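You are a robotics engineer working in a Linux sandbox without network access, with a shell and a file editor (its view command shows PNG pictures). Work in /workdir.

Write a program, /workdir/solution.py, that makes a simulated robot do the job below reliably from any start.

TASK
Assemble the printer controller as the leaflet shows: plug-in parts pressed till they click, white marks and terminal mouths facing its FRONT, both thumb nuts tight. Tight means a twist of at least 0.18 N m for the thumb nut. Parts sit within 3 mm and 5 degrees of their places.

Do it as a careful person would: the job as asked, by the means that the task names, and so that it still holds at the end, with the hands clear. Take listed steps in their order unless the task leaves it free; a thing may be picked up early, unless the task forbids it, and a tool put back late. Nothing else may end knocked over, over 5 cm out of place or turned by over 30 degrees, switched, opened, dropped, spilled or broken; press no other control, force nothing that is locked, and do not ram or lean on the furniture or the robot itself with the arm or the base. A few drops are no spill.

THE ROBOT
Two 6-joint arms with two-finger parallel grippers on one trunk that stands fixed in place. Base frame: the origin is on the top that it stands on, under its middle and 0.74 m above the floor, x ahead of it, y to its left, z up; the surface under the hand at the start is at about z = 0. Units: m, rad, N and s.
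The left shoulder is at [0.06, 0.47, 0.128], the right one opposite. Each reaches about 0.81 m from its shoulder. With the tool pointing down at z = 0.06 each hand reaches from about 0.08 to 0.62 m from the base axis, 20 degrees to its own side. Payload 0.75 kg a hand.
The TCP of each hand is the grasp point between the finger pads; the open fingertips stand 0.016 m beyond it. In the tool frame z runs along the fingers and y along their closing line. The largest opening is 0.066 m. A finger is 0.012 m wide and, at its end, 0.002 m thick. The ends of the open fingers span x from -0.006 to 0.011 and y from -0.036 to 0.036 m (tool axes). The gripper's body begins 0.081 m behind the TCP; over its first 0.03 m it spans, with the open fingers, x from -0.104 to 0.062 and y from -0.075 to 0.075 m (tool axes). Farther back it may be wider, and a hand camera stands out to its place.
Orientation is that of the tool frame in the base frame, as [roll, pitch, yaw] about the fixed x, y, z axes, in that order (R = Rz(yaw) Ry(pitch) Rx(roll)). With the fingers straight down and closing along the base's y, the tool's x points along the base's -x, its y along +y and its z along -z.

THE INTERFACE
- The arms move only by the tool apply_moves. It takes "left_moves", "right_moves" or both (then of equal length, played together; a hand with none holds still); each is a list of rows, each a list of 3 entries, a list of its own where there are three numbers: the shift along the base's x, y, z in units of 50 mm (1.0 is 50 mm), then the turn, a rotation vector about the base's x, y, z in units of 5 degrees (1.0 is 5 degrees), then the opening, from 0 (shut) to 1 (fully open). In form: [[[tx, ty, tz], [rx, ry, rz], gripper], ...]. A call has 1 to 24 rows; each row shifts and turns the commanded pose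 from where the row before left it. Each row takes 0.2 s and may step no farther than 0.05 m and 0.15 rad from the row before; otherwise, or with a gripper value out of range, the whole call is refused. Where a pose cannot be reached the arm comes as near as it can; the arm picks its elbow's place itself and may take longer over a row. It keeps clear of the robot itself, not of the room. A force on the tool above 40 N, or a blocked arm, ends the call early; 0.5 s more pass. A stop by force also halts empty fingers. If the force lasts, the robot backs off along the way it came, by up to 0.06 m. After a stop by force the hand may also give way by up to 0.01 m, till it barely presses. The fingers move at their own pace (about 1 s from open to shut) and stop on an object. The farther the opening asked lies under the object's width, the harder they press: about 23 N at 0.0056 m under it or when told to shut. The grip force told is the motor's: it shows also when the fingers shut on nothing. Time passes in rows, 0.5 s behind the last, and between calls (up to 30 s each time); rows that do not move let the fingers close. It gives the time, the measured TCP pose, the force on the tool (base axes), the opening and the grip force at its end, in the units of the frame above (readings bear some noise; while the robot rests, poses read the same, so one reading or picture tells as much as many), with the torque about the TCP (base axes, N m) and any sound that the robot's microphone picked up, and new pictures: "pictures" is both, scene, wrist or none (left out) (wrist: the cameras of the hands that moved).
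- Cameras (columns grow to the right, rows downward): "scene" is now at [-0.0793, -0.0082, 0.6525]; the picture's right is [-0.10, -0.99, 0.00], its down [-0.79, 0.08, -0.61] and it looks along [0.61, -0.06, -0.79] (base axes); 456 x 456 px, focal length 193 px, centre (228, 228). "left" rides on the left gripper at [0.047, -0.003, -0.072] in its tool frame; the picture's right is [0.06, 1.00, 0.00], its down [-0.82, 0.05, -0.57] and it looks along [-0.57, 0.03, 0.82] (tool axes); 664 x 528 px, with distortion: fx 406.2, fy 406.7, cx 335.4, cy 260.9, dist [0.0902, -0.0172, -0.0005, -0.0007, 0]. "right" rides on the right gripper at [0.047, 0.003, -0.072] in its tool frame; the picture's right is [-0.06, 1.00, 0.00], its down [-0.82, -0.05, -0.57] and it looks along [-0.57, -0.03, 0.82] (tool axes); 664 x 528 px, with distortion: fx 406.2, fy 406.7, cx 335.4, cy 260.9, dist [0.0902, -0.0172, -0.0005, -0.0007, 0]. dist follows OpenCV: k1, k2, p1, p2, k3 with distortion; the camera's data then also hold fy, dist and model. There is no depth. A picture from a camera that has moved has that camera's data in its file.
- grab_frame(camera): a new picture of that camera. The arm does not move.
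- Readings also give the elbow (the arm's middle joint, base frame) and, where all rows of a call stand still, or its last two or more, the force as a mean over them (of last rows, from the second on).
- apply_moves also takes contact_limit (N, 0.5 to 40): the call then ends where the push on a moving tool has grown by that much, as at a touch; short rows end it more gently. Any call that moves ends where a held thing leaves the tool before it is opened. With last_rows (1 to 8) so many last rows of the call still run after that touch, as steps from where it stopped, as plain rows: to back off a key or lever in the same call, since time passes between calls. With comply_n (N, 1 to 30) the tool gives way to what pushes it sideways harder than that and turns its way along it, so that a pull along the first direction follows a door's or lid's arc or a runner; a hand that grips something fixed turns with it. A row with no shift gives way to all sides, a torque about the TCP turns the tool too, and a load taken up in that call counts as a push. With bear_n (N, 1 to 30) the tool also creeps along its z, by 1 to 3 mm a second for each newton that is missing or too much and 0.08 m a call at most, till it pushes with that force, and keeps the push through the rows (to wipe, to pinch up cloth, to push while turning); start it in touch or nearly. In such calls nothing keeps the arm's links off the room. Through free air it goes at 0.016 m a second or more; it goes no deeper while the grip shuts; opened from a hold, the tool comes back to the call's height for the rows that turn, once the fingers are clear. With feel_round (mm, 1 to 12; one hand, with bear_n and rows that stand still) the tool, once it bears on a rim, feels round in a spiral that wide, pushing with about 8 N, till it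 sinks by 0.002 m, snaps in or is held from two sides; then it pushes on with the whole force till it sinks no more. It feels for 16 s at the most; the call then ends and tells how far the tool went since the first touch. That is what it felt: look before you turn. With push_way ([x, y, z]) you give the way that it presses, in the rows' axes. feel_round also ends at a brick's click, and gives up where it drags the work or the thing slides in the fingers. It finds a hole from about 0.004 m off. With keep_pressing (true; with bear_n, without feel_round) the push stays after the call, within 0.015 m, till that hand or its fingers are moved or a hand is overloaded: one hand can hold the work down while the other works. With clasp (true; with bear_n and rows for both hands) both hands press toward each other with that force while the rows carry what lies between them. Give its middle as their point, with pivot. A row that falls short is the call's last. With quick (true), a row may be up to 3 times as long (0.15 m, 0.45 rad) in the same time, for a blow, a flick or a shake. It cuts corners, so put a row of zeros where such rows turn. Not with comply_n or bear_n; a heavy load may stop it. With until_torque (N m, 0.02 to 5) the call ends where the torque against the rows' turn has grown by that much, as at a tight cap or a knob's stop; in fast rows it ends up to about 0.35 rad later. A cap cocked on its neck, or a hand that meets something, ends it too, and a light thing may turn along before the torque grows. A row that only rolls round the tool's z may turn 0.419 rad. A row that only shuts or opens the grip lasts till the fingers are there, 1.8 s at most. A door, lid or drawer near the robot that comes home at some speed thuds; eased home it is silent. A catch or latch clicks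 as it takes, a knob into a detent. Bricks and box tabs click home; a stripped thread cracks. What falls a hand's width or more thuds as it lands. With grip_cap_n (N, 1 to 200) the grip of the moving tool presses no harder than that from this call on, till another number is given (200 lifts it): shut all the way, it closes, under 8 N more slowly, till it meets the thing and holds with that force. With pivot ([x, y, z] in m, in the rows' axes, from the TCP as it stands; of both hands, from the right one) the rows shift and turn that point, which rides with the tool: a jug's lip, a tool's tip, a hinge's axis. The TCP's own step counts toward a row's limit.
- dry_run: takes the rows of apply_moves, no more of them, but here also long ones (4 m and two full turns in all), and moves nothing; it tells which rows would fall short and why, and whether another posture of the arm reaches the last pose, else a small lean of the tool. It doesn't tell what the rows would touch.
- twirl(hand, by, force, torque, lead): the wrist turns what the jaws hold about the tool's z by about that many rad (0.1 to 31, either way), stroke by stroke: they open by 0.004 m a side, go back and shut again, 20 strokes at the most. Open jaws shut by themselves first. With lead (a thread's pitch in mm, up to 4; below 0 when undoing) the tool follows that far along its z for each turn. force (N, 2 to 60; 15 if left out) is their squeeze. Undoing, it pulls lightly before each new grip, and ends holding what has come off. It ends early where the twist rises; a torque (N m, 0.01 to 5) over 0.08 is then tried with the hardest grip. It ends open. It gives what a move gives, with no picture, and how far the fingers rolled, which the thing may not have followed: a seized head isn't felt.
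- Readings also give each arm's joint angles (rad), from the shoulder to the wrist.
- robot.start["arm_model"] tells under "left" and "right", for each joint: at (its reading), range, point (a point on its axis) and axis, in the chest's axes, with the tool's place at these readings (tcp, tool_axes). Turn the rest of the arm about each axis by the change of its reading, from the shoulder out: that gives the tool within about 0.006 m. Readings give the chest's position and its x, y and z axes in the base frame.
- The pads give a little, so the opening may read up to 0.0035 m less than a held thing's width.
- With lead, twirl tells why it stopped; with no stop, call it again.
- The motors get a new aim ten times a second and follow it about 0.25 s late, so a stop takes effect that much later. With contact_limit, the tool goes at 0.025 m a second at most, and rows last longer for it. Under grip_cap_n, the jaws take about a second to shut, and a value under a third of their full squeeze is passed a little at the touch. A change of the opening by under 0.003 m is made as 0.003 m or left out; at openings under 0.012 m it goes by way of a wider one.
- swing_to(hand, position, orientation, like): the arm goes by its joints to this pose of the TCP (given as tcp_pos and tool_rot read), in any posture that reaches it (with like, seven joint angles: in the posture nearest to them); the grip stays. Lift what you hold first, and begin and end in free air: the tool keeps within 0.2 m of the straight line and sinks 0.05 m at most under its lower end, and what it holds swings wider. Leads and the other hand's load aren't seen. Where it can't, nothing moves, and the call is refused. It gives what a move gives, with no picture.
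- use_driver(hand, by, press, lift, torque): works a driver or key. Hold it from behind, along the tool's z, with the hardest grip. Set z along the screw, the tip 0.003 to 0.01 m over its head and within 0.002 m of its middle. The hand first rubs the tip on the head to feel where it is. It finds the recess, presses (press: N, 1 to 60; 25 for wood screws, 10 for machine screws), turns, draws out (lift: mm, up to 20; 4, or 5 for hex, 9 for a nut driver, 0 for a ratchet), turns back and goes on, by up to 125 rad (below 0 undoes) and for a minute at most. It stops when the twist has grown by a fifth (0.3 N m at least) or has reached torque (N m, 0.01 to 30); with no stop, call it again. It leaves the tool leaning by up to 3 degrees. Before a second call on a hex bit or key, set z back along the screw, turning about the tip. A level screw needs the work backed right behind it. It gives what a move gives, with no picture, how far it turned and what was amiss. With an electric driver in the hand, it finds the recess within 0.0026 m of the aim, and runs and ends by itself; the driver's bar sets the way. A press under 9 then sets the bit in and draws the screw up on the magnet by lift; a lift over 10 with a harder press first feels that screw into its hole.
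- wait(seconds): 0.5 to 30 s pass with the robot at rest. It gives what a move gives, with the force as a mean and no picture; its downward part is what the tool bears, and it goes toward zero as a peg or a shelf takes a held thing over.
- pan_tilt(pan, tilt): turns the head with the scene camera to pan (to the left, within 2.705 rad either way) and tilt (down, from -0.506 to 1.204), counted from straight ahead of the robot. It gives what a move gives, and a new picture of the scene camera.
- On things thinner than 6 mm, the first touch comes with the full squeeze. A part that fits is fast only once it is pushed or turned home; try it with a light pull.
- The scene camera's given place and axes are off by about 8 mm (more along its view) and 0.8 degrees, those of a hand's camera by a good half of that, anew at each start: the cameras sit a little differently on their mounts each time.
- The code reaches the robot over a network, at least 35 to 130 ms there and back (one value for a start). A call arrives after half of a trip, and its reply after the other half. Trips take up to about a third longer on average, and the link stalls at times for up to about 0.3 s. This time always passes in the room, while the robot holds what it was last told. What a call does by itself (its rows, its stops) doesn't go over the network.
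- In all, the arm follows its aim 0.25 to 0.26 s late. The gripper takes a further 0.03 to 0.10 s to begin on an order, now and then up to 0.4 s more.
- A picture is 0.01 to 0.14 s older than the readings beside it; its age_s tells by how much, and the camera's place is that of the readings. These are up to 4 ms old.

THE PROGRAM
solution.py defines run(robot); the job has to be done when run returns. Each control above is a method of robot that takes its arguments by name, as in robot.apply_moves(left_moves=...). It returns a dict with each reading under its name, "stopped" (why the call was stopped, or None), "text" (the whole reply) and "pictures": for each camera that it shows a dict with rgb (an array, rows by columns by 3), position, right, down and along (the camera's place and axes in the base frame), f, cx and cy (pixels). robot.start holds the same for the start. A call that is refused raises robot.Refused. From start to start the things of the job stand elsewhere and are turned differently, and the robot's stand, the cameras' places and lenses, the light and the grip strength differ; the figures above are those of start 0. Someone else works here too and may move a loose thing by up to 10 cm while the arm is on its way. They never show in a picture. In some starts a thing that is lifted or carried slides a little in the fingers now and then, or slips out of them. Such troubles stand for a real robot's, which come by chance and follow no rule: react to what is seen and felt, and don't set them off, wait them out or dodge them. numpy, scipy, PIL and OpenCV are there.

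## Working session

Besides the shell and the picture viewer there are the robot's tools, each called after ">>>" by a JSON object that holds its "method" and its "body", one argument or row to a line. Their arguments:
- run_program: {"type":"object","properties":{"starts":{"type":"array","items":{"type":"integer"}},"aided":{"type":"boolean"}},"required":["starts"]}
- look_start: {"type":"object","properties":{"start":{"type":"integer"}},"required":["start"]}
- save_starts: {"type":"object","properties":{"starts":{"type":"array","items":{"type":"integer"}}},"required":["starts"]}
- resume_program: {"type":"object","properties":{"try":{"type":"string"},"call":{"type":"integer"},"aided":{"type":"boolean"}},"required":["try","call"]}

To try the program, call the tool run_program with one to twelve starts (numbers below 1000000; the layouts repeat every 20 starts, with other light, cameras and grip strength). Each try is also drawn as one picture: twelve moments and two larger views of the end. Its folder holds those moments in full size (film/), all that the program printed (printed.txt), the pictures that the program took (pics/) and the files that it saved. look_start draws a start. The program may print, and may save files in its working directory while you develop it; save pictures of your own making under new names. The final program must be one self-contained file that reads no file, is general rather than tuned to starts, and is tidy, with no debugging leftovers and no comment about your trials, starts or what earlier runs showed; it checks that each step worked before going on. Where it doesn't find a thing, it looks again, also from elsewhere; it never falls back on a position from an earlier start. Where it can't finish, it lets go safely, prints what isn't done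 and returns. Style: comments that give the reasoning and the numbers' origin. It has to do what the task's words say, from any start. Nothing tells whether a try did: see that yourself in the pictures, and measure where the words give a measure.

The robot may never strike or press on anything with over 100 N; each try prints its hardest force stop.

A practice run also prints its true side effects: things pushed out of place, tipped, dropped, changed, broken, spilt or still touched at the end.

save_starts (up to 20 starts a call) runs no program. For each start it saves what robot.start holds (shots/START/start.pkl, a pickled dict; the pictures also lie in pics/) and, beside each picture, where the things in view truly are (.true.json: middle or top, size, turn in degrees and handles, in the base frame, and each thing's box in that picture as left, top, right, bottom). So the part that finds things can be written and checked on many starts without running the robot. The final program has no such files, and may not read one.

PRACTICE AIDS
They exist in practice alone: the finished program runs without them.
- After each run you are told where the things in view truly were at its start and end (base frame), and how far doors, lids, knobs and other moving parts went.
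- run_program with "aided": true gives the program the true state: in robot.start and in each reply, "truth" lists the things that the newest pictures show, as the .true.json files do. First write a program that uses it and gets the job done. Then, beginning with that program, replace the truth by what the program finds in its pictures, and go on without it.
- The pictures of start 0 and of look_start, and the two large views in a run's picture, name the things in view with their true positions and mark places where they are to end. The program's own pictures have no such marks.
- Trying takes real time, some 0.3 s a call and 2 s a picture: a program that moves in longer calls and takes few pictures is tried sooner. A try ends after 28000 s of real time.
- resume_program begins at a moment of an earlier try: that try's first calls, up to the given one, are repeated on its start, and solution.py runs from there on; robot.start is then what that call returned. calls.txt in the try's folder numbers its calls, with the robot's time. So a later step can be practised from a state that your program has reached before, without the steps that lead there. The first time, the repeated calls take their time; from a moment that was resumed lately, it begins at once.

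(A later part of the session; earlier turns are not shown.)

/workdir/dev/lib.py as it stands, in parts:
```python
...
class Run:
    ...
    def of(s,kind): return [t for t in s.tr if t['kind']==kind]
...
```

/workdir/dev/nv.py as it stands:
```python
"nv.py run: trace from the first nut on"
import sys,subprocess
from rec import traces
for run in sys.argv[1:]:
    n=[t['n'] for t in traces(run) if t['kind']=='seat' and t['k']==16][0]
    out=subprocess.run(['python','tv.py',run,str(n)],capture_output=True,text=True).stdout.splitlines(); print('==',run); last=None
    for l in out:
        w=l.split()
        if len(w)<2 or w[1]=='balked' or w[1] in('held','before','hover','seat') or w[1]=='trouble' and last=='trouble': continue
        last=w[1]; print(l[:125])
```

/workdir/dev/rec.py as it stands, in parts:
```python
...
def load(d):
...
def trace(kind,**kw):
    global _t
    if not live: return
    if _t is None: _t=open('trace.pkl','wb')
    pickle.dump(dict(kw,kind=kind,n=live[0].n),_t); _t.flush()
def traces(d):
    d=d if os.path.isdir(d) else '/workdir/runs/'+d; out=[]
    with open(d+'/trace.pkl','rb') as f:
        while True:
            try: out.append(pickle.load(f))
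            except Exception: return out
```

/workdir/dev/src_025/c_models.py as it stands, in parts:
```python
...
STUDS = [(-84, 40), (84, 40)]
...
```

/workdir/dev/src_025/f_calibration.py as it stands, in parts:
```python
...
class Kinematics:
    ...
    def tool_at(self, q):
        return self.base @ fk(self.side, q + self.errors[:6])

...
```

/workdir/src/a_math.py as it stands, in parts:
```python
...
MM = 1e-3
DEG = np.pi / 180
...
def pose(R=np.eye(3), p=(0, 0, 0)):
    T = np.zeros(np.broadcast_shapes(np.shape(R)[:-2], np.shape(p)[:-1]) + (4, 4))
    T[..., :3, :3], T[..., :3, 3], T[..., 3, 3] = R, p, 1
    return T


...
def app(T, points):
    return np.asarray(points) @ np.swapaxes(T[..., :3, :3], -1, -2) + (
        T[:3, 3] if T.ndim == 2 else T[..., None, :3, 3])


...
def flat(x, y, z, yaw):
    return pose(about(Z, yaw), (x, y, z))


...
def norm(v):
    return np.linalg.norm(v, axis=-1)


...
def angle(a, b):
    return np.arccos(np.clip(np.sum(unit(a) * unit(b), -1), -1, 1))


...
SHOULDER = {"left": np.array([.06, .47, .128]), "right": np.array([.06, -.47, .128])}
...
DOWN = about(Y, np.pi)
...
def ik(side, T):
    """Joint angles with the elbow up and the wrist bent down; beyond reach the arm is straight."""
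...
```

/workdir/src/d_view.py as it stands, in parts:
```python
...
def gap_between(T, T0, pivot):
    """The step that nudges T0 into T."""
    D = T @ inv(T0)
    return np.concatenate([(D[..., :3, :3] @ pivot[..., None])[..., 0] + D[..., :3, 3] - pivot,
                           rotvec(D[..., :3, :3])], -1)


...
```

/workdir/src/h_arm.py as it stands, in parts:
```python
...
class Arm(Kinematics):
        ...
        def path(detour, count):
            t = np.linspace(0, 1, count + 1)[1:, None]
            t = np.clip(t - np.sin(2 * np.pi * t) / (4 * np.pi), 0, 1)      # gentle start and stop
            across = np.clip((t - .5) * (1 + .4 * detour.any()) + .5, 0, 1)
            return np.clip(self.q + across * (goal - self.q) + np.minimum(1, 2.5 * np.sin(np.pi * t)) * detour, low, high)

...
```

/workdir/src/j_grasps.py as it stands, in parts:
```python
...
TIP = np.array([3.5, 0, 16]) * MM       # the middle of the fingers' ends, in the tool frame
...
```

```bash
cd /workdir/dev; cat > q.py <<'E'
from lib import *
from tv import g6
for name in ('main board','fan bridge'):
  for d in sorted(glob.glob('/workdir/runs/0[23][08]_*')):
    if not os.path.exists(d+'/trace.pkl') or '020_' in d: continue
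    on=False; s=''
    for t in traces(d):
        if t['kind']=='move':
            on=t['name']==name
            if on: s+=' %s lean%.0f'%(t['side'][0],angle((t['end']@t['grasp'])[:3,2],-Z)/DEG)
        if on and t['kind']=='state' and t['what'] in('borne','down'): g=gap_between(t['T'],np.eye(4),0*Z); s+=' %s(%.1f %.1f %.0f|%.1f)'%(t['what'][0],*g[:3]/MM,g[5]/DEG)
        if on and t['kind']=='held': a=norm(gap_between(t['T'],t['T0'],TIP)[3:])/DEG; s+=' turn%.0f'%a if a>2 else ''
        if on and t['kind']=='chassis' and name!='main board' and t['count']<150: s+=' blind'
    if s: print(name[:4],d[-11:],s[:200])
E
python q.py; sed -n 1,22p ../src/b_solid.py
```

```text
main 028_start10  l lean0 d(-0.1 0.6 1|0.2)
main 028_start12  l lean0 b(0.0 0.1 37|-0.0) d(0.3 0.2 3|-0.1)
main 028_start13  l lean7 b(0.4 0.0 33|0.0) d(0.0 -0.6 6|0.1)
main 028_start16  l lean0 d(0.2 0.6 1|0.1)
main 028_start17  l lean0 d(-0.0 0.3 1|-0.1)
main 028_start18  l lean0 d(0.3 1.1 1|0.0)
main /028_start2  l lean0 b(-0.8 -0.5 37|-0.1) d(0.3 0.8 0|-0.2)
main /028_start5  l lean0 b(0.1 0.7 34|0.0) d(0.3 0.7 1|0.1)
main /028_start6  l lean0 b(-0.9 -0.5 30|-0.3) d(-0.0 0.3 3|-0.3)
main /028_start8  l lean0 b(-1.1 -0.3 36|-0.1) d(0.2 1.1 0|-0.1)
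main 030_start20  l lean15 b(-1.0 -0.7 32|0.1) d(0.1 0.6 4|-0.0)
main 030_start23  l lean8 b(-0.1 0.1 36|0.4) d(1.0 0.5 1|0.0)
main 030_start24  l lean0 b(-0.5 -0.5 33|0.1) d(0.1 0.6 4|-0.2)
main 030_start27  l lean8 b(0.5 0.5 35|0.1) d(0.4 0.6 0|-0.2)
main 030_start29  l lean8 d(0.2 0.0 0|0.2)
main 030_start31  l lean0 b(2.3 0.8 51|0.0) b(2.8 -1.5 42|-0.4) turn14 d(5.4 -2.8 32|0.4)
main 030_start32  l lean0 b(2.8 1.3 51|0.6) b(2.6 -1.8 44|0.0) turn6 d(0.6 -1.7 28|-0.4)
main 030_start34  l lean0 b(-0.8 0.2 30|0.2) d(-0.0 0.8 2|0.1)
main 030_start35  l lean0 b(0.1 0.9 39|0.0) d(0.2 1.3 1|0.1)
main 030_start39  l lean8 b(-0.4 0.2 34|0.3) d(-0.3 0.6 3|0.3)
fan  028_start10  l lean15 b(0.2 -0.0 0|0.1) d(0.3 1.1 1|-0.2)
fan  028_start13  l lean0 blind b(-0.7 -0.4 -0|-0.2) d(-0.6 -0.6 -0|-0.1)
fan  028_start16  l lean15 b(0.4 0.3 -1|0.1) b(-0.6 -0.8 -1|-0.1) b(2.5 1.2 15|-0.0) b(-0.8 -1.6 -1|0.1) l lean15 b(0.8 0.1 13|0.1) b(0.7 0.4 -1|0.1) b(-0.3 0.2 -0|-0.1) d(-0.3 0.3 3|-0.1)
fan  028_start18  l lean15 d(-0.1 0.6 -0|-0.2)
fan  /028_start5  l lean15 d(0.1 0.6 -0|0.2)
fan  /028_start8  l lean0 b(0.8 0.6 1|-0.2) d(0.8 1.2 0|-0.3)
fan  030_start20  l lean22 blind d(0.0 0.4 0|-0.2)
fan  030_start23  l lean15 b(0.1 -0.0 1|0.1) d(1.6 1.3 0|0.0)
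fan  030_start24  l lean0 blind blind b(-0.9 0.4 0|0.1) d(0.3 0.7 0|0.3)
fan  030_start27  l lean15 d(0.2 1.3 -0|0.0)
fan  030_start29  l lean15 b(-0.1 1.3 14|0.0) b(-0.1 0.5 0|0.9) d(-0.0 1.2 0|0.2)
fan  030_start32  l lean0 blind blind b(0.3 1.3 8|0.4) d(0.3 0.8 -0|-0.1)
fan  030_start34  l lean15 d(1.1 0.9 0|-0.0)
fan  030_start35  l lean0 blind blind b(0.2 0.6 -1|-0.1) d(-0.1 1.1 -1|-0.1)
fan  030_start39  l lean15 b(0.2 0.3 1|0.4) d(2.3 1.2 4|-0.3)


# ----------------------------------------------------------------- solids
# Every thing is a union of convex pieces, each of one material. Pieces are
# given in mm as a lower and an upper outline, both anticlockwise.
ANY, BLUE, PURPLE, GREEN, RED, BRASS, DARK, WHITE, GREY, HIDDEN = range(10)


def loft(lower, upper, material, smooth=False):
    return np.array(lower, float), np.array(upper, float), material, smooth


def outline(x0, x1, y0, y1, z):
    return [(x0, y0, z), (x1, y0, z), (x1, y1, z), (x0, y1, z)]


def oblong(x, y, wide, deep, z):
    return outline(x - wide / 2, x + wide / 2, y - deep / 2, y + deep / 2, z)


def block(x, y, wide, deep, z0, z1, material):
    return loft(oblong(x, y, wide, deep, z0), oblong(x, y, wide, deep, z1), material)
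```

```bash
cd /workdir/dev; cat > q.py <<'E'
from lib import *
import json
out=[]
for s in range(20):
    fs=glob.glob(f'/workdir/shots/{s}/pics/*scene*.true.json') or glob.glob(f'/workdir/shots/{s}/**/*.true.json',recursive=True)
    for f in fs:
        d=json.load(open(f)); d=d if isinstance(d,list) else d.get('things',d)
        c=[t for t in d if 'chassis' in t['name']]
        if c:
            c=c[0]; p=c.get('centre') or c.get('middle'); y=c.get('yaw',c.get('turn')); y=y-180 if y>0 else y
            T=flat(p[0],p[1],0,y*DEG); P=app(T,np.array([(*st,0) for st in STUDS])*MM)
            out.append('%d:(%.3f %.3f %.0f) %.3f'%(s,p[0],p[1],y,max(min(norm((q-sh)[:2]) for sh in SHOULDER.values()) for q in P))); break
print('  '.join(out))
for r in (.53,.54,.55,.56,.57,.58): print(r,[ik('left',pose(DOWN,(.06+r,.47,z)))[2].round(2) for z in (.085,.10,.13)])
rises={}
for d in sorted(glob.glob('/workdir/runs/030_*')):
    R=Run(d); S={t['n']:t for t in R.of('send')}; ev=[t for t in R.tr if t['kind'] in('move','gripped')]
    for m,g in zip(ev,ev[1:]):
        if m['kind']=='move' and g['kind']=='gripped' and g['n']+1 in S:
            a,b=S[g['n']],S[g['n']+1]; h=a['side']; z=lambda q:R.arms[h].tool_at(q)[2,3]/MM
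            if z(b['aim'])-z(a['q'])>12: rises.setdefault(m['name'],[]).append(z(b['q'])-z(a['q']))
for k,v in rises.items(): print(k,len(v),np.sort(v)[:5].round(1),np.median(v).round(1))
E
python q.py; python nv.py 030_start24 030_start35 030_start29| grep -E "chassis|found|twist|==" | cut -c1-90
```

```text
0:(0.402 -0.023 -84) 0.551  1:(0.345 0.000 -90) 0.505  2:(0.348 0.018 -90) 0.520  3:(0.349 0.000 -90) 0.507  4:(0.299 0.038 -90) 0.508  5:(0.345 0.000 -90) 0.505  6:(0.345 0.000 -90) 0.505  7:(0.345 0.000 -90) 0.505  8:(0.345 0.050 -90) 0.544  9:(0.345 0.000 -90) 0.505  10:(0.345 0.000 -90) 0.505  11:(0.345 0.000 -90) 0.505  12:(0.295 0.000 -90) 0.474  13:(0.358 -0.008 -101) 0.536  14:(0.345 0.000 -90) 0.505  15:(0.345 0.050 -90) 0.544  16:(0.345 0.000 -90) 0.505  17:(0.345 0.000 -90) 0.505  18:(0.345 0.000 -90) 0.505  19:(0.357 0.004 -90) 0.515
0.53 [np.float64(1.04), np.float64(1.0), np.float64(0.92)]
0.54 [np.float64(0.96), np.float64(0.92), np.float64(0.82)]
0.55 [np.float64(0.87), np.float64(0.82), np.float64(0.71)]
0.56 [np.float64(0.76), np.float64(0.71), np.float64(0.57)]
0.57 [np.float64(0.64), np.float64(0.57), np.float64(0.32)]
0.58 [np.float64(0.45), np.float64(0.31), np.float64(0.2)]
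main board 10 [14.  14.2 15.1 15.5 15.6] 15.7
motor driver 55 [10.1 10.6 11.2 11.5 11.6] 14.6
red fuse 24 [11.2 11.8 12.9 12.9 13. ] 14.9
blue fuse 15 [11.2 13.5 13.7 13.9 14.3] 15.4
network module 9 [10.8 12.3 13.4 13.7 13.7] 13.7
terminal block 91 [ 3.5 12.3 12.3 12.8 12.9] 16.4
pillar 19 [ 7.2  8.9 11.1 11.3 11.5] 13.6
fan bridge 9 [12.1 13.7 14.1 14.2 14.8] 14.8
thumb nut 40 [ 9.3 10.2 10.4 11.4 11.4] 13.7
== 030_start24
1310 twist 0.10 q -2.55 lag 0.042 w 24.4 [-0. -0.  0.]
1311 twist 0.30 q -2.54 lag 0.066 w 24.4 [ 0.1  0.  -0. ]
1312 twist 0.38 q -2.50 lag 0.073 w 24.4 [ 0.1 -0.  -0. ]
1319 chassis [-2.5 1.0 1.5 | 0 0 -1] a 0.13 n 945 
1319 trouble the chassis is not where it was
1489 twist 0.10 q -2.58 lag 0.044 w 24.4 [ 0. -0. -0.]
1490 twist 0.32 q -2.57 lag 0.066 w 24.4 [-0. -0. -0.]
1491 twist 0.27 q -2.53 lag 0.066 w 24.4 [-0.1 -0.  -0. ]
1492 twist 0.36 q -2.49 lag 0.069 w 24.4 [-0.2 -0.  -0. ]
1499 chassis [-0.2 -2.3 2.0 | -0 -0 1] a 0.24 n 2962 
1499 trouble the chassis is not where it was
== 030_start35
1349 twist 0.04 q -0.21 lag 0.044 w 24.4 [-0.  0. -0.]
1350 twist 0.31 q -0.19 lag 0.068 w 24.4 [-0. -0. -0.]
1351 twist 0.40 q -0.15 lag 0.072 w 24.4 [-0.  0. -0.]
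1352 twist 0.40 q -0.12 lag 0.077 w 24.4 [-0.1  0.  -0.1]
1359 chassis [-1.9 0.9 -0.0 | 0 0 -0] a 0.28 n 3133 
1359 trouble the chassis is not where it was
1516 twist -0.02 q 1.33 lag 0.044 w 24.4 [ 0.1 -0.  -0. ]
1517 twist 0.37 q 1.34 lag 0.078 w 24.4 [-0.  -0.1 -0.1]
1518 twist 0.35 q 1.38 lag 0.077 w 24.4 [-0.1 -0.1 -0. ]
1519 twist 0.39 q 1.42 lag 0.078 w 24.4 [-0.1 -0.1 -0. ]
== 030_start29
1349 twist 0.07 q 0.29 lag 0.043 w 24.1 [ 0.  -0.   0.1]
1350 twist 0.39 q 0.30 lag 0.073 w 24.1 [0.  0.  0.1]
1351 twist 0.52 q 0.33 lag 0.084 w 24.1 [-0.1  0.3  0.1]
1358 chassis [-0.8 1.7 -1.6 | 0 0 -1] a 0.15 n 942 
1358 trouble the chassis is not where it was
1425 twist -0.01 q -2.46 lag 0.008 w 23.7 [0.  0.  0.1]
1426 twist -0.01 q -2.43 lag 0.012 w 23.7 [-0.1  0.1  0.2]
1427 twist -0.02 q -2.39 lag 0.010 w 23.7 [-0.1  0.1  0.2]
1428 twist -0.00 q -2.35 lag 0.010 w 23.7 [-0.2  0.1  0.2]
1429 twist 0.05 q -2.30 lag 0.008 w 23.7 [-0.2  0.2  0.2]
1430 twist -0.01 q -2.27 lag 0.010 w 23.7 [-0.3  0.3  0.3]
1431 twist -0.01 q -2.23 lag 0.011 w 23.7 [-0.4  0.5  0.3]
1432 twist -0.01 q -2.18 lag 0.008 w 23.7 [-0.4  0.5  0.1]
1433 twist 0.02 q -2.15 lag 0.011 w 23.7 [-0.3  0.9 -0. ]
1434 twist 0.03 q -2.11 lag 0.011 w 23.7 [-0.3  1.  -0.1]
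1435 twist 0.01 q -2.06 lag 0.005 w 23.7 [-0.3  1.1  0.1]
1436 twist -0.01 q -2.02 lag 0.005 w 23.7 [-0.2  1.2  0.1]
1437 twist 0.01 q -1.98 lag 0.001 w 23.7 [-0.6  1.4  1.4]
1438 twist 0.06 q -1.94 lag 0.008 w 23.7 [-0.6  1.6  1.4]
1617 twist -0.01 q 1.18 lag 0.045 w 24.1 [ 0.  -0.1 -0.3]
1618 twist 0.28 q 1.18 lag 0.081 w 24.1 [-0.1 -0.1 -0.6]
1619 twist 0.42 q 1.21 lag 0.092 w 24.1 [-0.7 -0.3 -1.2]
1620 twist 0.48 q 1.25 lag 0.095 w 24.1 [-0.7 -0.3 -1.4]
1627 chassis [-1.1 -1.9 -0.1 | -0 0 0] a 0.11 n 734 
1627 trouble the chassis is not where it was
```

```bash
cd /workdir; wc -l src/*.py; cat src/m_job.py
```

```text
   129 src/a_math.py
   127 src/b_solid.py
    86 src/c_models.py
   238 src/d_view.py
    69 src/e_overview.py
   133 src/f_calibration.py
    84 src/g_room.py
   294 src/h_arm.py
   343 src/i_parts.py
   228 src/j_grasps.py
   234 src/k_bench.py
   555 src/m_job.py
  2520 total


# -------------------------------------------------------------------- job

class Seat:
    """A part's place: x, y and z in mm from the middle of the board's top.

    entry is how far above that the part first meets the socket's rim or the stud's end.
    """

    def __init__(self, kind, x, y, z, entry):
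        self.kind, self.on_board, self.entry = kind, pose(p=np.array([x, y, z]) * MM), entry * MM


BOARD_ON_CHASSIS = pose(p=.016 * Z)
# In the leaflet's order. Within its step 4 the red fuse goes first: the blue one would be in the leaning hand's way.
SEATS = ([Seat(MAIN_BOARD, 0, 0, 0, 52)] + [Seat(DRIVER, *socket, 1.5, 5.5) for socket in DRIVER_SOCKETS]
         + [Seat(RED_FUSE, *RED_SOCKET, 1.5, 6), Seat(BLUE_FUSE, *BLUE_SOCKET, 1.5, 6), Seat(MODULE, *MODULE_SOCKET, 1.5, 5.5)]
         + [Seat(TERMINAL, *socket, .8, 6.7) for socket in TERMINAL_SOCKETS]
         + [Seat(PILLAR, *stud, 0, 50) for stud in STUDS] + [Seat(FAN_BRIDGE, 0, 40, 34, 16)]
         + [Seat(NUT, *stud, 38, 12) for stud in STUDS])
LARGE = {MAIN_BOARD: "board", FAN_BRIDGE: "bridge"}
CATCH = 3 * MM      # a plug sinks freely into its socket till it is this far from home
TWIST = .25         # N m as read: the 0.18 asked for, 0.04 of the joint's friction and some to spare
STROKE = 2.8        # rad to either side, of the last joint's 3.05


class Job(Bench):
    """The assembly, seat by seat. Each move begins with a fresh look, so any of them can simply be done again."""

    def __init__(self, robot):
        super().__init__(robot)
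        self.done, self.racks = [], {}
        self.move = None        # the move whose part is in the fingers
        self.focus = None       # the kind and the place last worked on: where to look after a mishap
        # Of the seat now being filled:
        self.offered = False    # whether a part may be in it
        self.presses = 0        # full presses on its plug
        self.tight = False      # whether its nut has borne the full twist
        self.handled = []       # places where its parts were put down or gave trouble, and what that counts

    @property
    def snapped(self):
        return any(arm.snaps for arm in self.arms.values())

    # ---- seeing

    def place_of(self, seat):
        """Sockets are where the board has come to lie; the studs belong to the chassis."""
        board = self.mounted[0][1] if seat.kind in PLUGS else BOARD_ON_CHASSIS
        return self.places["chassis"] @ board @ seat.on_board

    def sight_seat(self, seat, shots):
        """The seat's pose as these pictures have it, which takes in the small errors of the arm that took them.

        The board has some play in the chassis, so only the one that bears the seat is fitted.
        """
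        chassis, whole = self.places["chassis"], self.solid_of("chassis")
        leeway = (.005, .005, .001, .003, .003, .03)
        fit = Fit(whole, shots, chassis, (12, 8, 5, 3), leeway)
        trace("chassis", T=fit.T, T0=chassis, agreed=fit.agreed, count=fit.count)  #dev
        if fit.count < 150:     # hidden by what the hand holds
            return self.place_of(seat)
        if fit.agreed < .35:
            raise Trouble("the chassis is not where it was")
        things = [CHASSIS] + [moved(kind.pieces, T) for kind, T in self.mounted]
        solid = Solid(things.pop(int(seat.kind in PLUGS)), 1.2, sum(things, []))
        fine = Fit(solid, shots, fit.T, (4, 3, 2), (.001, .001, .0004, .002, .002, .005))
        trace("chassis", T=fine.T, T0=fit.T, agreed=fine.agreed, count=fine.count)  #dev
        self.places["chassis"] = flat(*fit.T[:2, 3], KIT_TOP, yaw_of(fit.T))
        return (fine.T if fine.count > 100 and fine.agreed > .5 else fit.T) @ inv(self.places["chassis"]) @ self.place_of(seat)

    def choose(self, kind):
        """A loose part of this kind, freshly seen from near by; best the one last handled."""
        if kind in LARGE:
            return Part(kind, self.find_again(LARGE[kind]))
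        searches = self.searches(kind)
        for _ in range(60):
            known = [part for part in self.parts if part.kind is kind]
            if known:
                part = max(known, key=lambda part: part.agreed + part.worth / 2 - part.tilt / 4 + self.urgency(part))
                part = self.inspect(part.middle, kind)
                if part:
                    return part
            elif look := next(searches, None):
                try:
                    look()
                except Trouble as trouble:
                    print(f"a look is left out: {trouble}")
            else:
                break
        raise Hopeless(f"no {kind.name} is to be found")

    def urgency(self, part):
        """A part that lies on the board goes first, then one that was just put down; one that gave trouble goes last."""
        on_board = (abs(app(inv(self.places["chassis"]), part.middle)[:2]) < [.1, .066]).all()
        return 4 * on_board + sum(worth for point, worth in self.handled if norm(point - part.middle) < .02)

    def see_held(self):
        """Look how the part sits in the fingers; returns the picture without the part's pixels."""
        move = self.move
        arm, shot = move.arm, move.arm.look()
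        if arm.width < move.width - 4 * MM:
            raise Trouble(f"the {move.kind.name} has slipped")
        if not move.compare(shot):
            raise Trouble(f"it is unclear how the {move.kind.name} sits in the fingers")
        shot.hide(move.kind.pieces, inv(arm.mount) @ move.held)
        arm.load = app(move.held, move.kind.skin)
        return shot

    # ---- taking and putting

    def backed_off(self, move, tool, by):
        """The tool pose drawn back along the fingers till their ends are this far short of the part."""
        points = app(move.held, move.kind.skin)
        return tool @ pose(p=(points[norm(points[:, :2]) < .025, 2].min() - TIP[2] - by) * Z)

    def grip(self, part, move):
        """Go to the part, look once more, since it may have been moved meanwhile, and close on it."""
        arm, kind = move.arm, move.kind
        self.make_way_for(arm)
        arm.set_opening(move.width + 2 * move.gap)
        arm.travel(self.room(), arm.joints_for(self.backed_off(move, move.start @ move.grasp, .02)))
        fit = Fit(kind.solid, [arm.look()], move.start, (6, 4, 3, 2), (.0007, .02))
        trace("before", T=fit.T, T0=move.start, agreed=fit.agreed, count=fit.count)  #dev
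        if fit.agreed < .35:
            raise Trouble(f"the {kind.name} is not where it was")
        tool = fit.T @ move.grasp
        near = self.backed_off(move, tool, .004)
        arm.slide_to(near, .006)
        arm.settle(near, up=3 * MM)
        for T in blend(near, tool, [.6, 1]):
            arm.slide_to(T, .004)
        arm.settle(tool, side=1.2 * MM, tries=5)
        arm.opening = 0
        shot = arm.look()
        miss = gap_between(inv(arm.tool) @ fit.T, move.held, TIP) * [1, 0, 1, 0, 1, 0]
        trace("gripped", width=arm.width, due=move.width, slip=miss)  #dev
        if not move.fits_fingers or norm(miss[:3]) > 5 * MM:
            self.let_go(move, move.gap)
            raise Trouble(f"the fingers missed the {kind.name}")
        move.held = nudge(move.held, miss, TIP)
        move.memorise(shot)
        arm.load, self.move = app(move.held, kind.skin), move
        self.parts = [other for other in self.parts if other is not part]
        self.absent = LARGE.get(kind)

    def let_go(self, move, gap):
        arm = move.arm
        arm.push(0)
        arm.set_opening(max(move.width, arm.width) + 2 * gap)
        arm.load, self.move = np.zeros((0, 3)), None
        arm.slide_to(self.backed_off(move, arm.tool, .006), .005)

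    def best_end(self, ends, extra=0):
        """Of these poses of the part, the one that suits the hand best as it now holds it; None if none will do."""
        move = self.move
        tools = ends @ inv(move.held)
        cost = (hand_cost(self.room(), tools, np.full(len(ends), move.width + 2 * RELEASE_GAP)) + reach_cost(move.arm, tools)
                + extra - .3 * (norm(gap_between(ends, move.end, move.end[:3, 3])[:, 3:]) < .1))
        return cost.argmin() if np.isfinite(cost.min()) else None

    def somewhere(self):
        """Where to put the held part down if it can't go where it was meant to."""
        move = self.move
        if move.kind in LARGE:
            ends = self.racks[LARGE[move.kind]] @ move.kind.alike
            return ends[self.best_end(ends) or 0]
        rests = [(release, 1 - tipping + tilt) for rest, tipping in move.kind.rests for release, tilt in move.kind.releases(rest, tipping)]
        rests.append((move.kind.on_floor((move.arm.tool @ move.held)[:3, :3]), 3))
        rests.append((move.kind.on_floor(DOWN @ move.held[:3, :3]), 4))
        places = [flat(*spot, yaw) for spot in self.spots() for yaw in np.arange(12) * 30 * DEG]
        ends = np.array([place @ rest for place in places for rest, _ in rests])
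        k = self.best_end(ends, np.tile([cost for _, cost in rests], len(places)))
        return move.start if k is None else ends[k]

    def set_down(self, end, watching=True):
        move = self.move
        arm = move.arm
        arm.travel(self.room(), arm.joints_for(shifted(end, .025 * Z) @ inv(move.held)))
        if watching:
            self.see_held()
            # Where a slide has brought the fingers too near the floor, the part may drop a little.
            ends = shifted(end, np.arange(4)[:, None] * MM * Z)
            k = self.best_end(ends, np.arange(4))
            if k is None:
                raise Trouble(f"the {move.kind.name} has turned in the fingers")
            end = ends[k]
        tool = end @ inv(move.held)
        arm.slide_to(shifted(tool, .006 * Z), .005)
        arm.settle(shifted(tool, .005 * Z), side=2 * MM, up=2 * MM)
        arm.slide_to(shifted(tool, -MM * Z), .002)
        arm.settle(shifted(tool, -.5 * MM * Z), side=2 * MM, tries=3)
        self.let_go(move, GAPS[0])
        self.leave(move.kind, end)
        self.handled.append((app(end, move.kind.middle), 2))
        arm.withdraw(self.room())

    def leave(self, kind, T):
        """Note that a part now lies loose about here."""
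        self.focus = kind, app(T, kind.middle)
        if kind in LARGE:
            self.places[LARGE[kind]], self.absent = T, None
        else:
            self.parts.append(Part(kind, T))

    # ---- seating

    def line_up(self, seat):
        """Bring the part just over its seat, looking at both on the way down; returns the part's pose when seated."""
        move, place = self.move, self.place_of(seat)
        arm, turn = move.arm, None
        # The first look is from above the studs' ends, in case the chassis has been moved.
        for height in (max(.056 - seat.on_board[2, 3], seat.entry + .012), seat.entry + .004, seat.entry + .004):
            held, k = move.held, self.best_end(shifted(place, 2 * MM * Z) @ move.kind.turns)
            if k is None:
                raise Trouble(f"the {move.kind.name} cannot be seated as it is held")
            first, turn, move.end = turn is None, move.kind.turns[k], place @ move.kind.turns[k]
            tools = shifted(move.end, np.linspace(height, seat.entry + .004, 8)[:, None] * Z) @ inv(held)
            tool = tools[arm.usable(arm.joints_for(tools), -.1).argmax()]
            if norm(tool[:3, 3] - arm.tool[:3, 3]) > .005 or first:
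                arm.travel(self.room(), arm.joints_for(tool))
            if not first:
                arm.settle(tool, held[:3, 3], up=1.5 * MM)
            seen = self.sight_seat(seat, [self.see_held()])
            shift, place = norm(seen[:3, 3] - place[:3, 3]), seen
            if not first and move.held is held and shift < 2 * MM:
                break
        return place @ turn

    def enter(self, seat):
        """Lower the part into its socket or onto its stud; whether it went in."""
        move = self.move
        arm, move.end = move.arm, self.line_up(seat)
        tool = shifted(move.end, (seat.entry + .002) * Z) @ inv(move.held)
        arm.settle(tool, app(move.held @ inv(move.end), move.foot), side=.4 * MM, tries=10)
        self.note("hover")  #dev
        self.offered = True
        arm.slide_to(shifted(tool, -.006 * Z), .002)
        self.note("lowered")  #dev
        if seat.kind is NUT:
            arm.slide_to(shifted(tool, -.009 * Z), .002)
            arm.push(2)
            self.note("borne")  #dev
            return move.offset[2] < seat.entry - 3 * MM
        # On the rim it would stay at the entry, but for the hand's give of about 0.1 mm a newton.
        inside = seat.entry - (1.7 * MM if seat.kind in PLUGS else 3.5 * MM)
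        for options in ({"rows": 6}, {"feel_round": 2.5}):
            if move.offset[2] > inside - MM:
                arm.bear(5, **options)
                self.note("borne")  #dev
            if move.offset[2] < inside or arm.snaps:
                # Beside its socket it would sink, too, and deeper.
                return arm.snaps or norm(move.offset[:2]) < 4.5 * MM and move.offset[2] > -MM
        return False

    def note(self, what):  #dev
        move = self.move; C = pose(self.places["chassis"][:3, :3], move.end[:3, 3])  #dev
        trace("state", what=what, T=inv(C) @ move.arm.tool @ move.held @ inv(move.end) @ C, text=move.arm.reply["text"], stopped=move.arm.reply["stopped"])  #dev

    def turned_about_foot(self, turn):
        return nudge(self.move.arm.tool, np.r_[0, 0, 0, turn], self.move.foot + self.move.offset)

    def press(self):
        """Press a plug till it snaps home; at most 25 N are needed, and the robot stops at 40 N.

        One that is cocked jams, so it is rocked in small steps to take it through the upright.
        """
        move = self.move
        arm = move.arm
        if arm.snaps or angle(arm.tool[:3, 2], -Z) > PRESSING_LEAN + 3 * DEG:
            return
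        self.presses += 1
        arm.bear(28, rows=12)
        self.note("pressed")  #dev
        upright = arm.tool[:3, :3]
        for lean in (0, 3, 6, 9, 0, -3, -6, -9, 0):
            if not arm.snaps and -2 * CATCH < move.offset[2] < CATCH + MM:
                step = lean * DEG + rotvec(upright @ arm.tool[:3, :3].T) @ upright[:, 1]
                arm.bear(27, rows=5 if lean else 10, to=self.turned_about_foot(step * upright[:, 1]))
                self.note("rocked")  #dev
        arm.ease()

    def insert(self, seat):
        move = self.move
        arm, kind = move.arm, move.kind
        for _ in range(3):
            if self.enter(seat):
                if kind in LARGE:
                    self.see_held()     # with only one hole on its stud it would have turned in the fingers
                move.docked = True
                if kind in PLUGS:
                    self.press()
                if kind not in PLUGS or arm.snaps or move.offset[2] < CATCH + 2 * MM:
                    break
            move.docked = False
            arm.withdraw(self.room())
        else:
            raise Trouble(f"the {kind.name} does not go in")
        if kind is NUT:
            self.screw_down()
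        elif kind not in PLUGS:
            # The board has still to pass the chassis's rim, 2.5 mm above its seat.
            over = shifted(move.end, 4.5 * MM * Z) @ inv(move.held)
            arm.slide_to(over, .004)
            arm.settle(over, move.held[:3, 3], side=.5 * MM, tries=4)
            self.note("over")  #dev
            arm.bear(4, rows=6)
            self.note("down")  #dev

    def stays_on_nut(self, since):
        """Fingers that slip round a nut soon wander off it."""
        arm = self.move.arm
        return arm.width > self.move.width - 3.5 * MM and norm((arm.tool - since)[:2, 3]) < 4 * MM

    def tighten(self):
        """Go on in small steps and read the twist after each, as with a torque wrench; whether it was reached."""
        arm = self.move.arm
        start, twists = arm.tool, []
        while len(twists) < 14 and arm.q[5] < STROKE + .15 and self.stays_on_nut(start):
            arm.roll(.04)
            twists.append(arm.twist)
            trace("twist", twist=arm.twist, q=arm.q[5], lag=arm.slack[5], width=arm.width, off=(arm.tool - start)[:3, 3])  #dev
            # Single readings scatter by 0.03 N m.
            if len(twists) > 2 and np.mean(twists[-3:]) > TWIST:
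                return True
        return False

    def screw_down(self):
        """Turn the nut, stroke by stroke, till it bears the twist. It takes about six turns.

        The last joint alone does it, nearly a turn a stroke: the robot's own twirl lets the soft arm wander off the nut.
        """
        move = self.move
        arm, axis, turned = move.arm, move.end[:3, 3].copy(), 0
        for _ in range(14):
            if turned < 2 * np.pi:      # till the thread has surely taken
                arm.push(2)
            grips = [arm.tool]
            while arm.q[5] < STROKE - .1:
                before = arm.q[5]
                snug = arm.roll(min(STROKE - before, .7), .14, until_torque=.16)
                turned += arm.q[5] - before
                if not self.stays_on_nut(grips[-1]):
                    break
                grips.append(arm.tool)
                if snug:
                    self.tight = self.tighten()
                    if self.tight:
                        return
                    break
            # The soft arm yields to the shut fingers, so each grip tells where the nut lies along its closing line.
            across = np.array(grips)[:, :2, 1]
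            misses = np.sum(across * (np.array(grips)[:, :2, 3] - axis[:2]), 1)
            axis[:2] += np.linalg.solve(across.T @ across + .5 * np.eye(2), across.T @ misses)
            trace("stroke", turned=turned, axis=axis - move.end[:3, 3], grips=len(grips), misses=misses)  #dev
            arm.set_opening(move.width + .01)
            for back in (-STROKE - arm.q[5], 0):
                # The fingers' ends stay 7 mm above the bridge, level with the knob's lower part.
                level = turn_onto(arm.tool[:3, 2], -Z) @ arm.tool[:3, :3]
                tool = pose(level, axis + (TIP[2] + .007) * Z - (not back) * level @ NUT_AXIS)
                if not back or norm((tool - arm.tool)[:2, 3]) > 2.5 * MM or arm.tool[2, 3] < tool[2, 3] - 3 * MM:
                    arm.settle(tool, side=.8 * MM, up=2 * MM, tries=5)
                if back:
                    arm.roll(back)
            arm.set_opening(0)
            self.note("regripped")  #dev
            if not move.fits_fingers:
                raise Trouble("the fingers missed the thumb nut")

    # ---- checking

    def sight_in_seat(self, seat):
        """The part that is in the seat or stands in its mouth, and the seat's pose as the same pictures have it."""
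        kind, nominal = seat.kind, self.place_of(seat)
        self.parts = [part for part in self.parts if norm(part.middle - app(nominal, kind.middle)) > .012]
        leans = pose(rot(grid(*[np.arange(-2, 3) * 7 * DEG] * 2, [0])))
        tries = [shifted(lean, CATCH * .7 * Z) for lean in leans[::1 if kind in FUSES else 12]] if kind in PLUGS else []
        tries += [pose(p=lift * Z) for lift in (0, CATCH, seat.entry)]
        if kind in (DRIVER, MODULE) and not self.snapped:       # back to front, a keyed plug stops short
            tries += [T @ HALF_TURN for T in tries]
        shots = []
        for _ in range(2):
            shots = self.close_shots(app(nominal, kind.middle), 2, .2 if kind in LARGE else .14, shots,
                                     [(kind.pieces, shifted(nominal, CATCH * Z))])
            clear = [copy.copy(shot) for shot in shots]
            for shot in clear:
                shot.hide(kind.pieces, inv(shot.T) @ nominal, 5)
            place = self.sight_seat(seat, clear)
            fit = max((Fit(kind.solid, shots, place @ T, (6, 4, 3, 2), (.001, .001, .002, .07, .07, .04), place[:3, 3]) for T in tries),
                      key=lambda fit: fit.merit)
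            part = Part(kind, fit.T, agreed=fit.agreed)
            if kind is TERMINAL and not self.snapped and mouths_ahead(fit.T, shots) < 0:
                part.T = fit.T @ HALF_TURN
            # An empty socket of the part's colour also fits its edges, but lacks the colour above the rim.
            colour = np.mean([e.merit(kind, fit.T[None, :3, :3], part.middle[None]) for e in self.evidence(shots)]) if kind in PLUGS else 0
            trace("result", T=inv(place) @ part.T, agreed=fit.agreed, off=app(inv(place), part.middle) - kind.middle, colour=colour)  #dev
            if fit.agreed > .47 and colour > -5:
                return part, place
            if colour < -20:
                break
        return None, place

    def check(self, seat):
        """Look at the seat. If its part is home, note that; if it only stands there, return it to be taken again."""
        kind, (part, place) = seat.kind, self.sight_in_seat(seat)
        if part is None:
            self.offered, self.absent = False, None
            raise Trouble(f"the {kind.name} is not in its seat")
        off, lean = app(inv(place), part.middle) - kind.middle, kind.apart(part.T, place)
        # The pictures are good to about 2 mm in height and 5 degrees; a plug's snap is the surer sign.
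        if kind in PLUGS:
            home = self.snapped and off[2] < CATCH and lean < 12 * DEG or self.presses > 3 and off[2] < MM and lean < 4 * DEG
        else:
            home = off[2] < 2 * MM and lean < 4 * DEG and (kind is not NUT or self.tight)
        if not home or norm(off[:2]) > 2.5 * MM:
            if kind in LARGE:
                self.leave(kind, part.T)
            else:
                self.parts.append(part)
            return part
        T = inv(place) @ flat(*part.T[:2, 3], place[2, 3], yaw_of(part.T)) if kind in LARGE else np.eye(4)
        self.mounted.append((kind, inv(self.places["chassis"]) @ self.place_of(seat) @ T))
        self.places.pop(LARGE.get(kind), None)
        self.absent = None
        self.done.append(seat)

    # ---- the steps

    def stands_in(self, part, seat):
        place = self.place_of(seat)
        off = app(inv(place), part.middle) - part.kind.middle
        return norm(off[:2]) < 4 * MM and off[2] < seat.entry - .5 * MM and part.kind.apart(part.T, place) < 25 * DEG

    def advance(self, seat, part, doubt):
        """Make one move of this part toward its seat."""
        kind = seat.kind
        self.focus, started = (kind, part.middle), kind in PLUGS + [NUT] and self.stands_in(part, seat)
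        move = plan_move(list(self.arms.values()), self.room([part, LARGE.get(kind)]), part, self.place_of(seat),
                         [] if started else self.spots(), doubt)
        if move is None:
            raise Trouble(f"there is no way to take the {kind.name}")
        trace("move", name=kind.name, cost=move.cost, side=move.arm.side, start=move.start, end=move.end, grasp=move.grasp, final=move.final, gap=move.gap, width=move.width, tilt=part.tilt)  #dev
        arm = move.arm
        self.offered = move.docked = started
        if not started:
            self.left.snaps = self.right.snaps = 0
        self.grip(part, move)
        if not started:
            arm.slide_to(shifted(arm.tool, .02 * Z), .005)
            arm.withdraw(self.room())
            self.see_held()
            if not move.final:
                return self.set_down(move.end)
            self.insert(seat)
        elif kind is NUT:
            self.screw_down()
        else:
            arm.slide_to(self.turned_about_foot(rotvec(turn_onto((arm.tool @ move.held)[:3, 2], Z))), .002)
            self.note("righted")  #dev
            self.press()
        self.leave_seat()

    def leave_seat(self):
        move = self.move
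        self.let_go(move, RELEASE_GAP)
        self.focus = move.kind, app(move.end, move.kind.middle)
        move.arm.withdraw(Room([(move.kind.pieces, shifted(move.end, CATCH * Z))], self.room()))

    def get_clear(self):
        """Take the hands up, with what they hold unless it has gone or is in its seat."""
        move = self.move
        if move and move.docked:
            self.leave_seat()
        elif move and move.arm.width < min(move.width - 4 * MM, 2 * MM) + MM:
            move.arm.load, self.move = np.zeros((0, 3)), None
            self.leave(move.kind, flat(*(move.arm.tool @ move.held)[:2, 3], move.start[2, 3], yaw_of(move.arm.tool @ move.held)))
        for arm in self.arms.values():
            arm.withdraw(self.room())

    def put_away(self):
        self.offered = False
        self.make_way_for(self.move.arm)
        self.move.compare(self.move.arm.look())
        self.set_down(self.somewhere(), False)

    def recover(self):
        """After a mishap: get clear, empty the hand, and look again at all that may have changed."""
        self.get_clear()
        self.find_again("chassis")
        if self.move:
            self.put_away()
        elif self.focus and self.focus[0] not in LARGE and not self.offered:
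            self.handled.append((self.focus[1], -.5))
            self.look_round(self.focus[1])

    def fill(self, seat):
        self.offered, self.presses, self.tight, self.handled = False, 0, False, []
        troubled = False
        for attempt in range(20):
            try:
                if troubled:
                    self.recover()
                    troubled = False
                part = self.check(seat) if self.offered else None
                if seat in self.done:
                    return
                # Three moves are the most that a part usually needs.
                self.advance(seat, part or self.choose(seat.kind), .3 * max(attempt - 2, 0))
            except (Trouble, self.robot.Refused) as trouble:
                print(f"{seat.kind.name}: {trouble}")
                trace("trouble", text=str(trouble))  #dev
                troubled = True
        raise Hopeless(f"the {seat.kind.name} could not be seated")

    def prepare(self):
        for _ in range(3):
            try:
                self.look_over()
                shots = self.calibrate()
                self.find_again("chassis")
                self.racks = dict(self.places)
                return self.survey(*self.USUAL, shots=[shot for shot in shots if shot.arm is self.right])
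            except (Trouble, self.robot.Refused) as trouble:
                print(f"looking round: {trouble}")
                trace("trouble", text=str(trouble))  #dev
        raise Hopeless("the kit could not be made out")

    def finish(self):
        """Leave the hands empty and clear."""
        for _ in range(3):
            try:
                self.get_clear()
                if self.move:
                    self.put_away()
                for arm in self.arms.values():
                    self.park(arm)
                return
            except (Trouble, self.robot.Refused) as trouble:
                print(f"clearing the hands: {trouble}")


def run(robot):
    job = Job(robot)
    try:
        job.prepare()
        for seat in SEATS:
            job.fill(seat)
    except Hopeless as reason:
        print(f"Given up: {reason}.")
    finally:
        if job.leaflet is not None:
            job.finish()
        missing = [seat.kind.name for seat in SEATS if seat not in job.done]
        print("Not done: " + ", ".join(missing) if missing else "The controller is assembled.")
```

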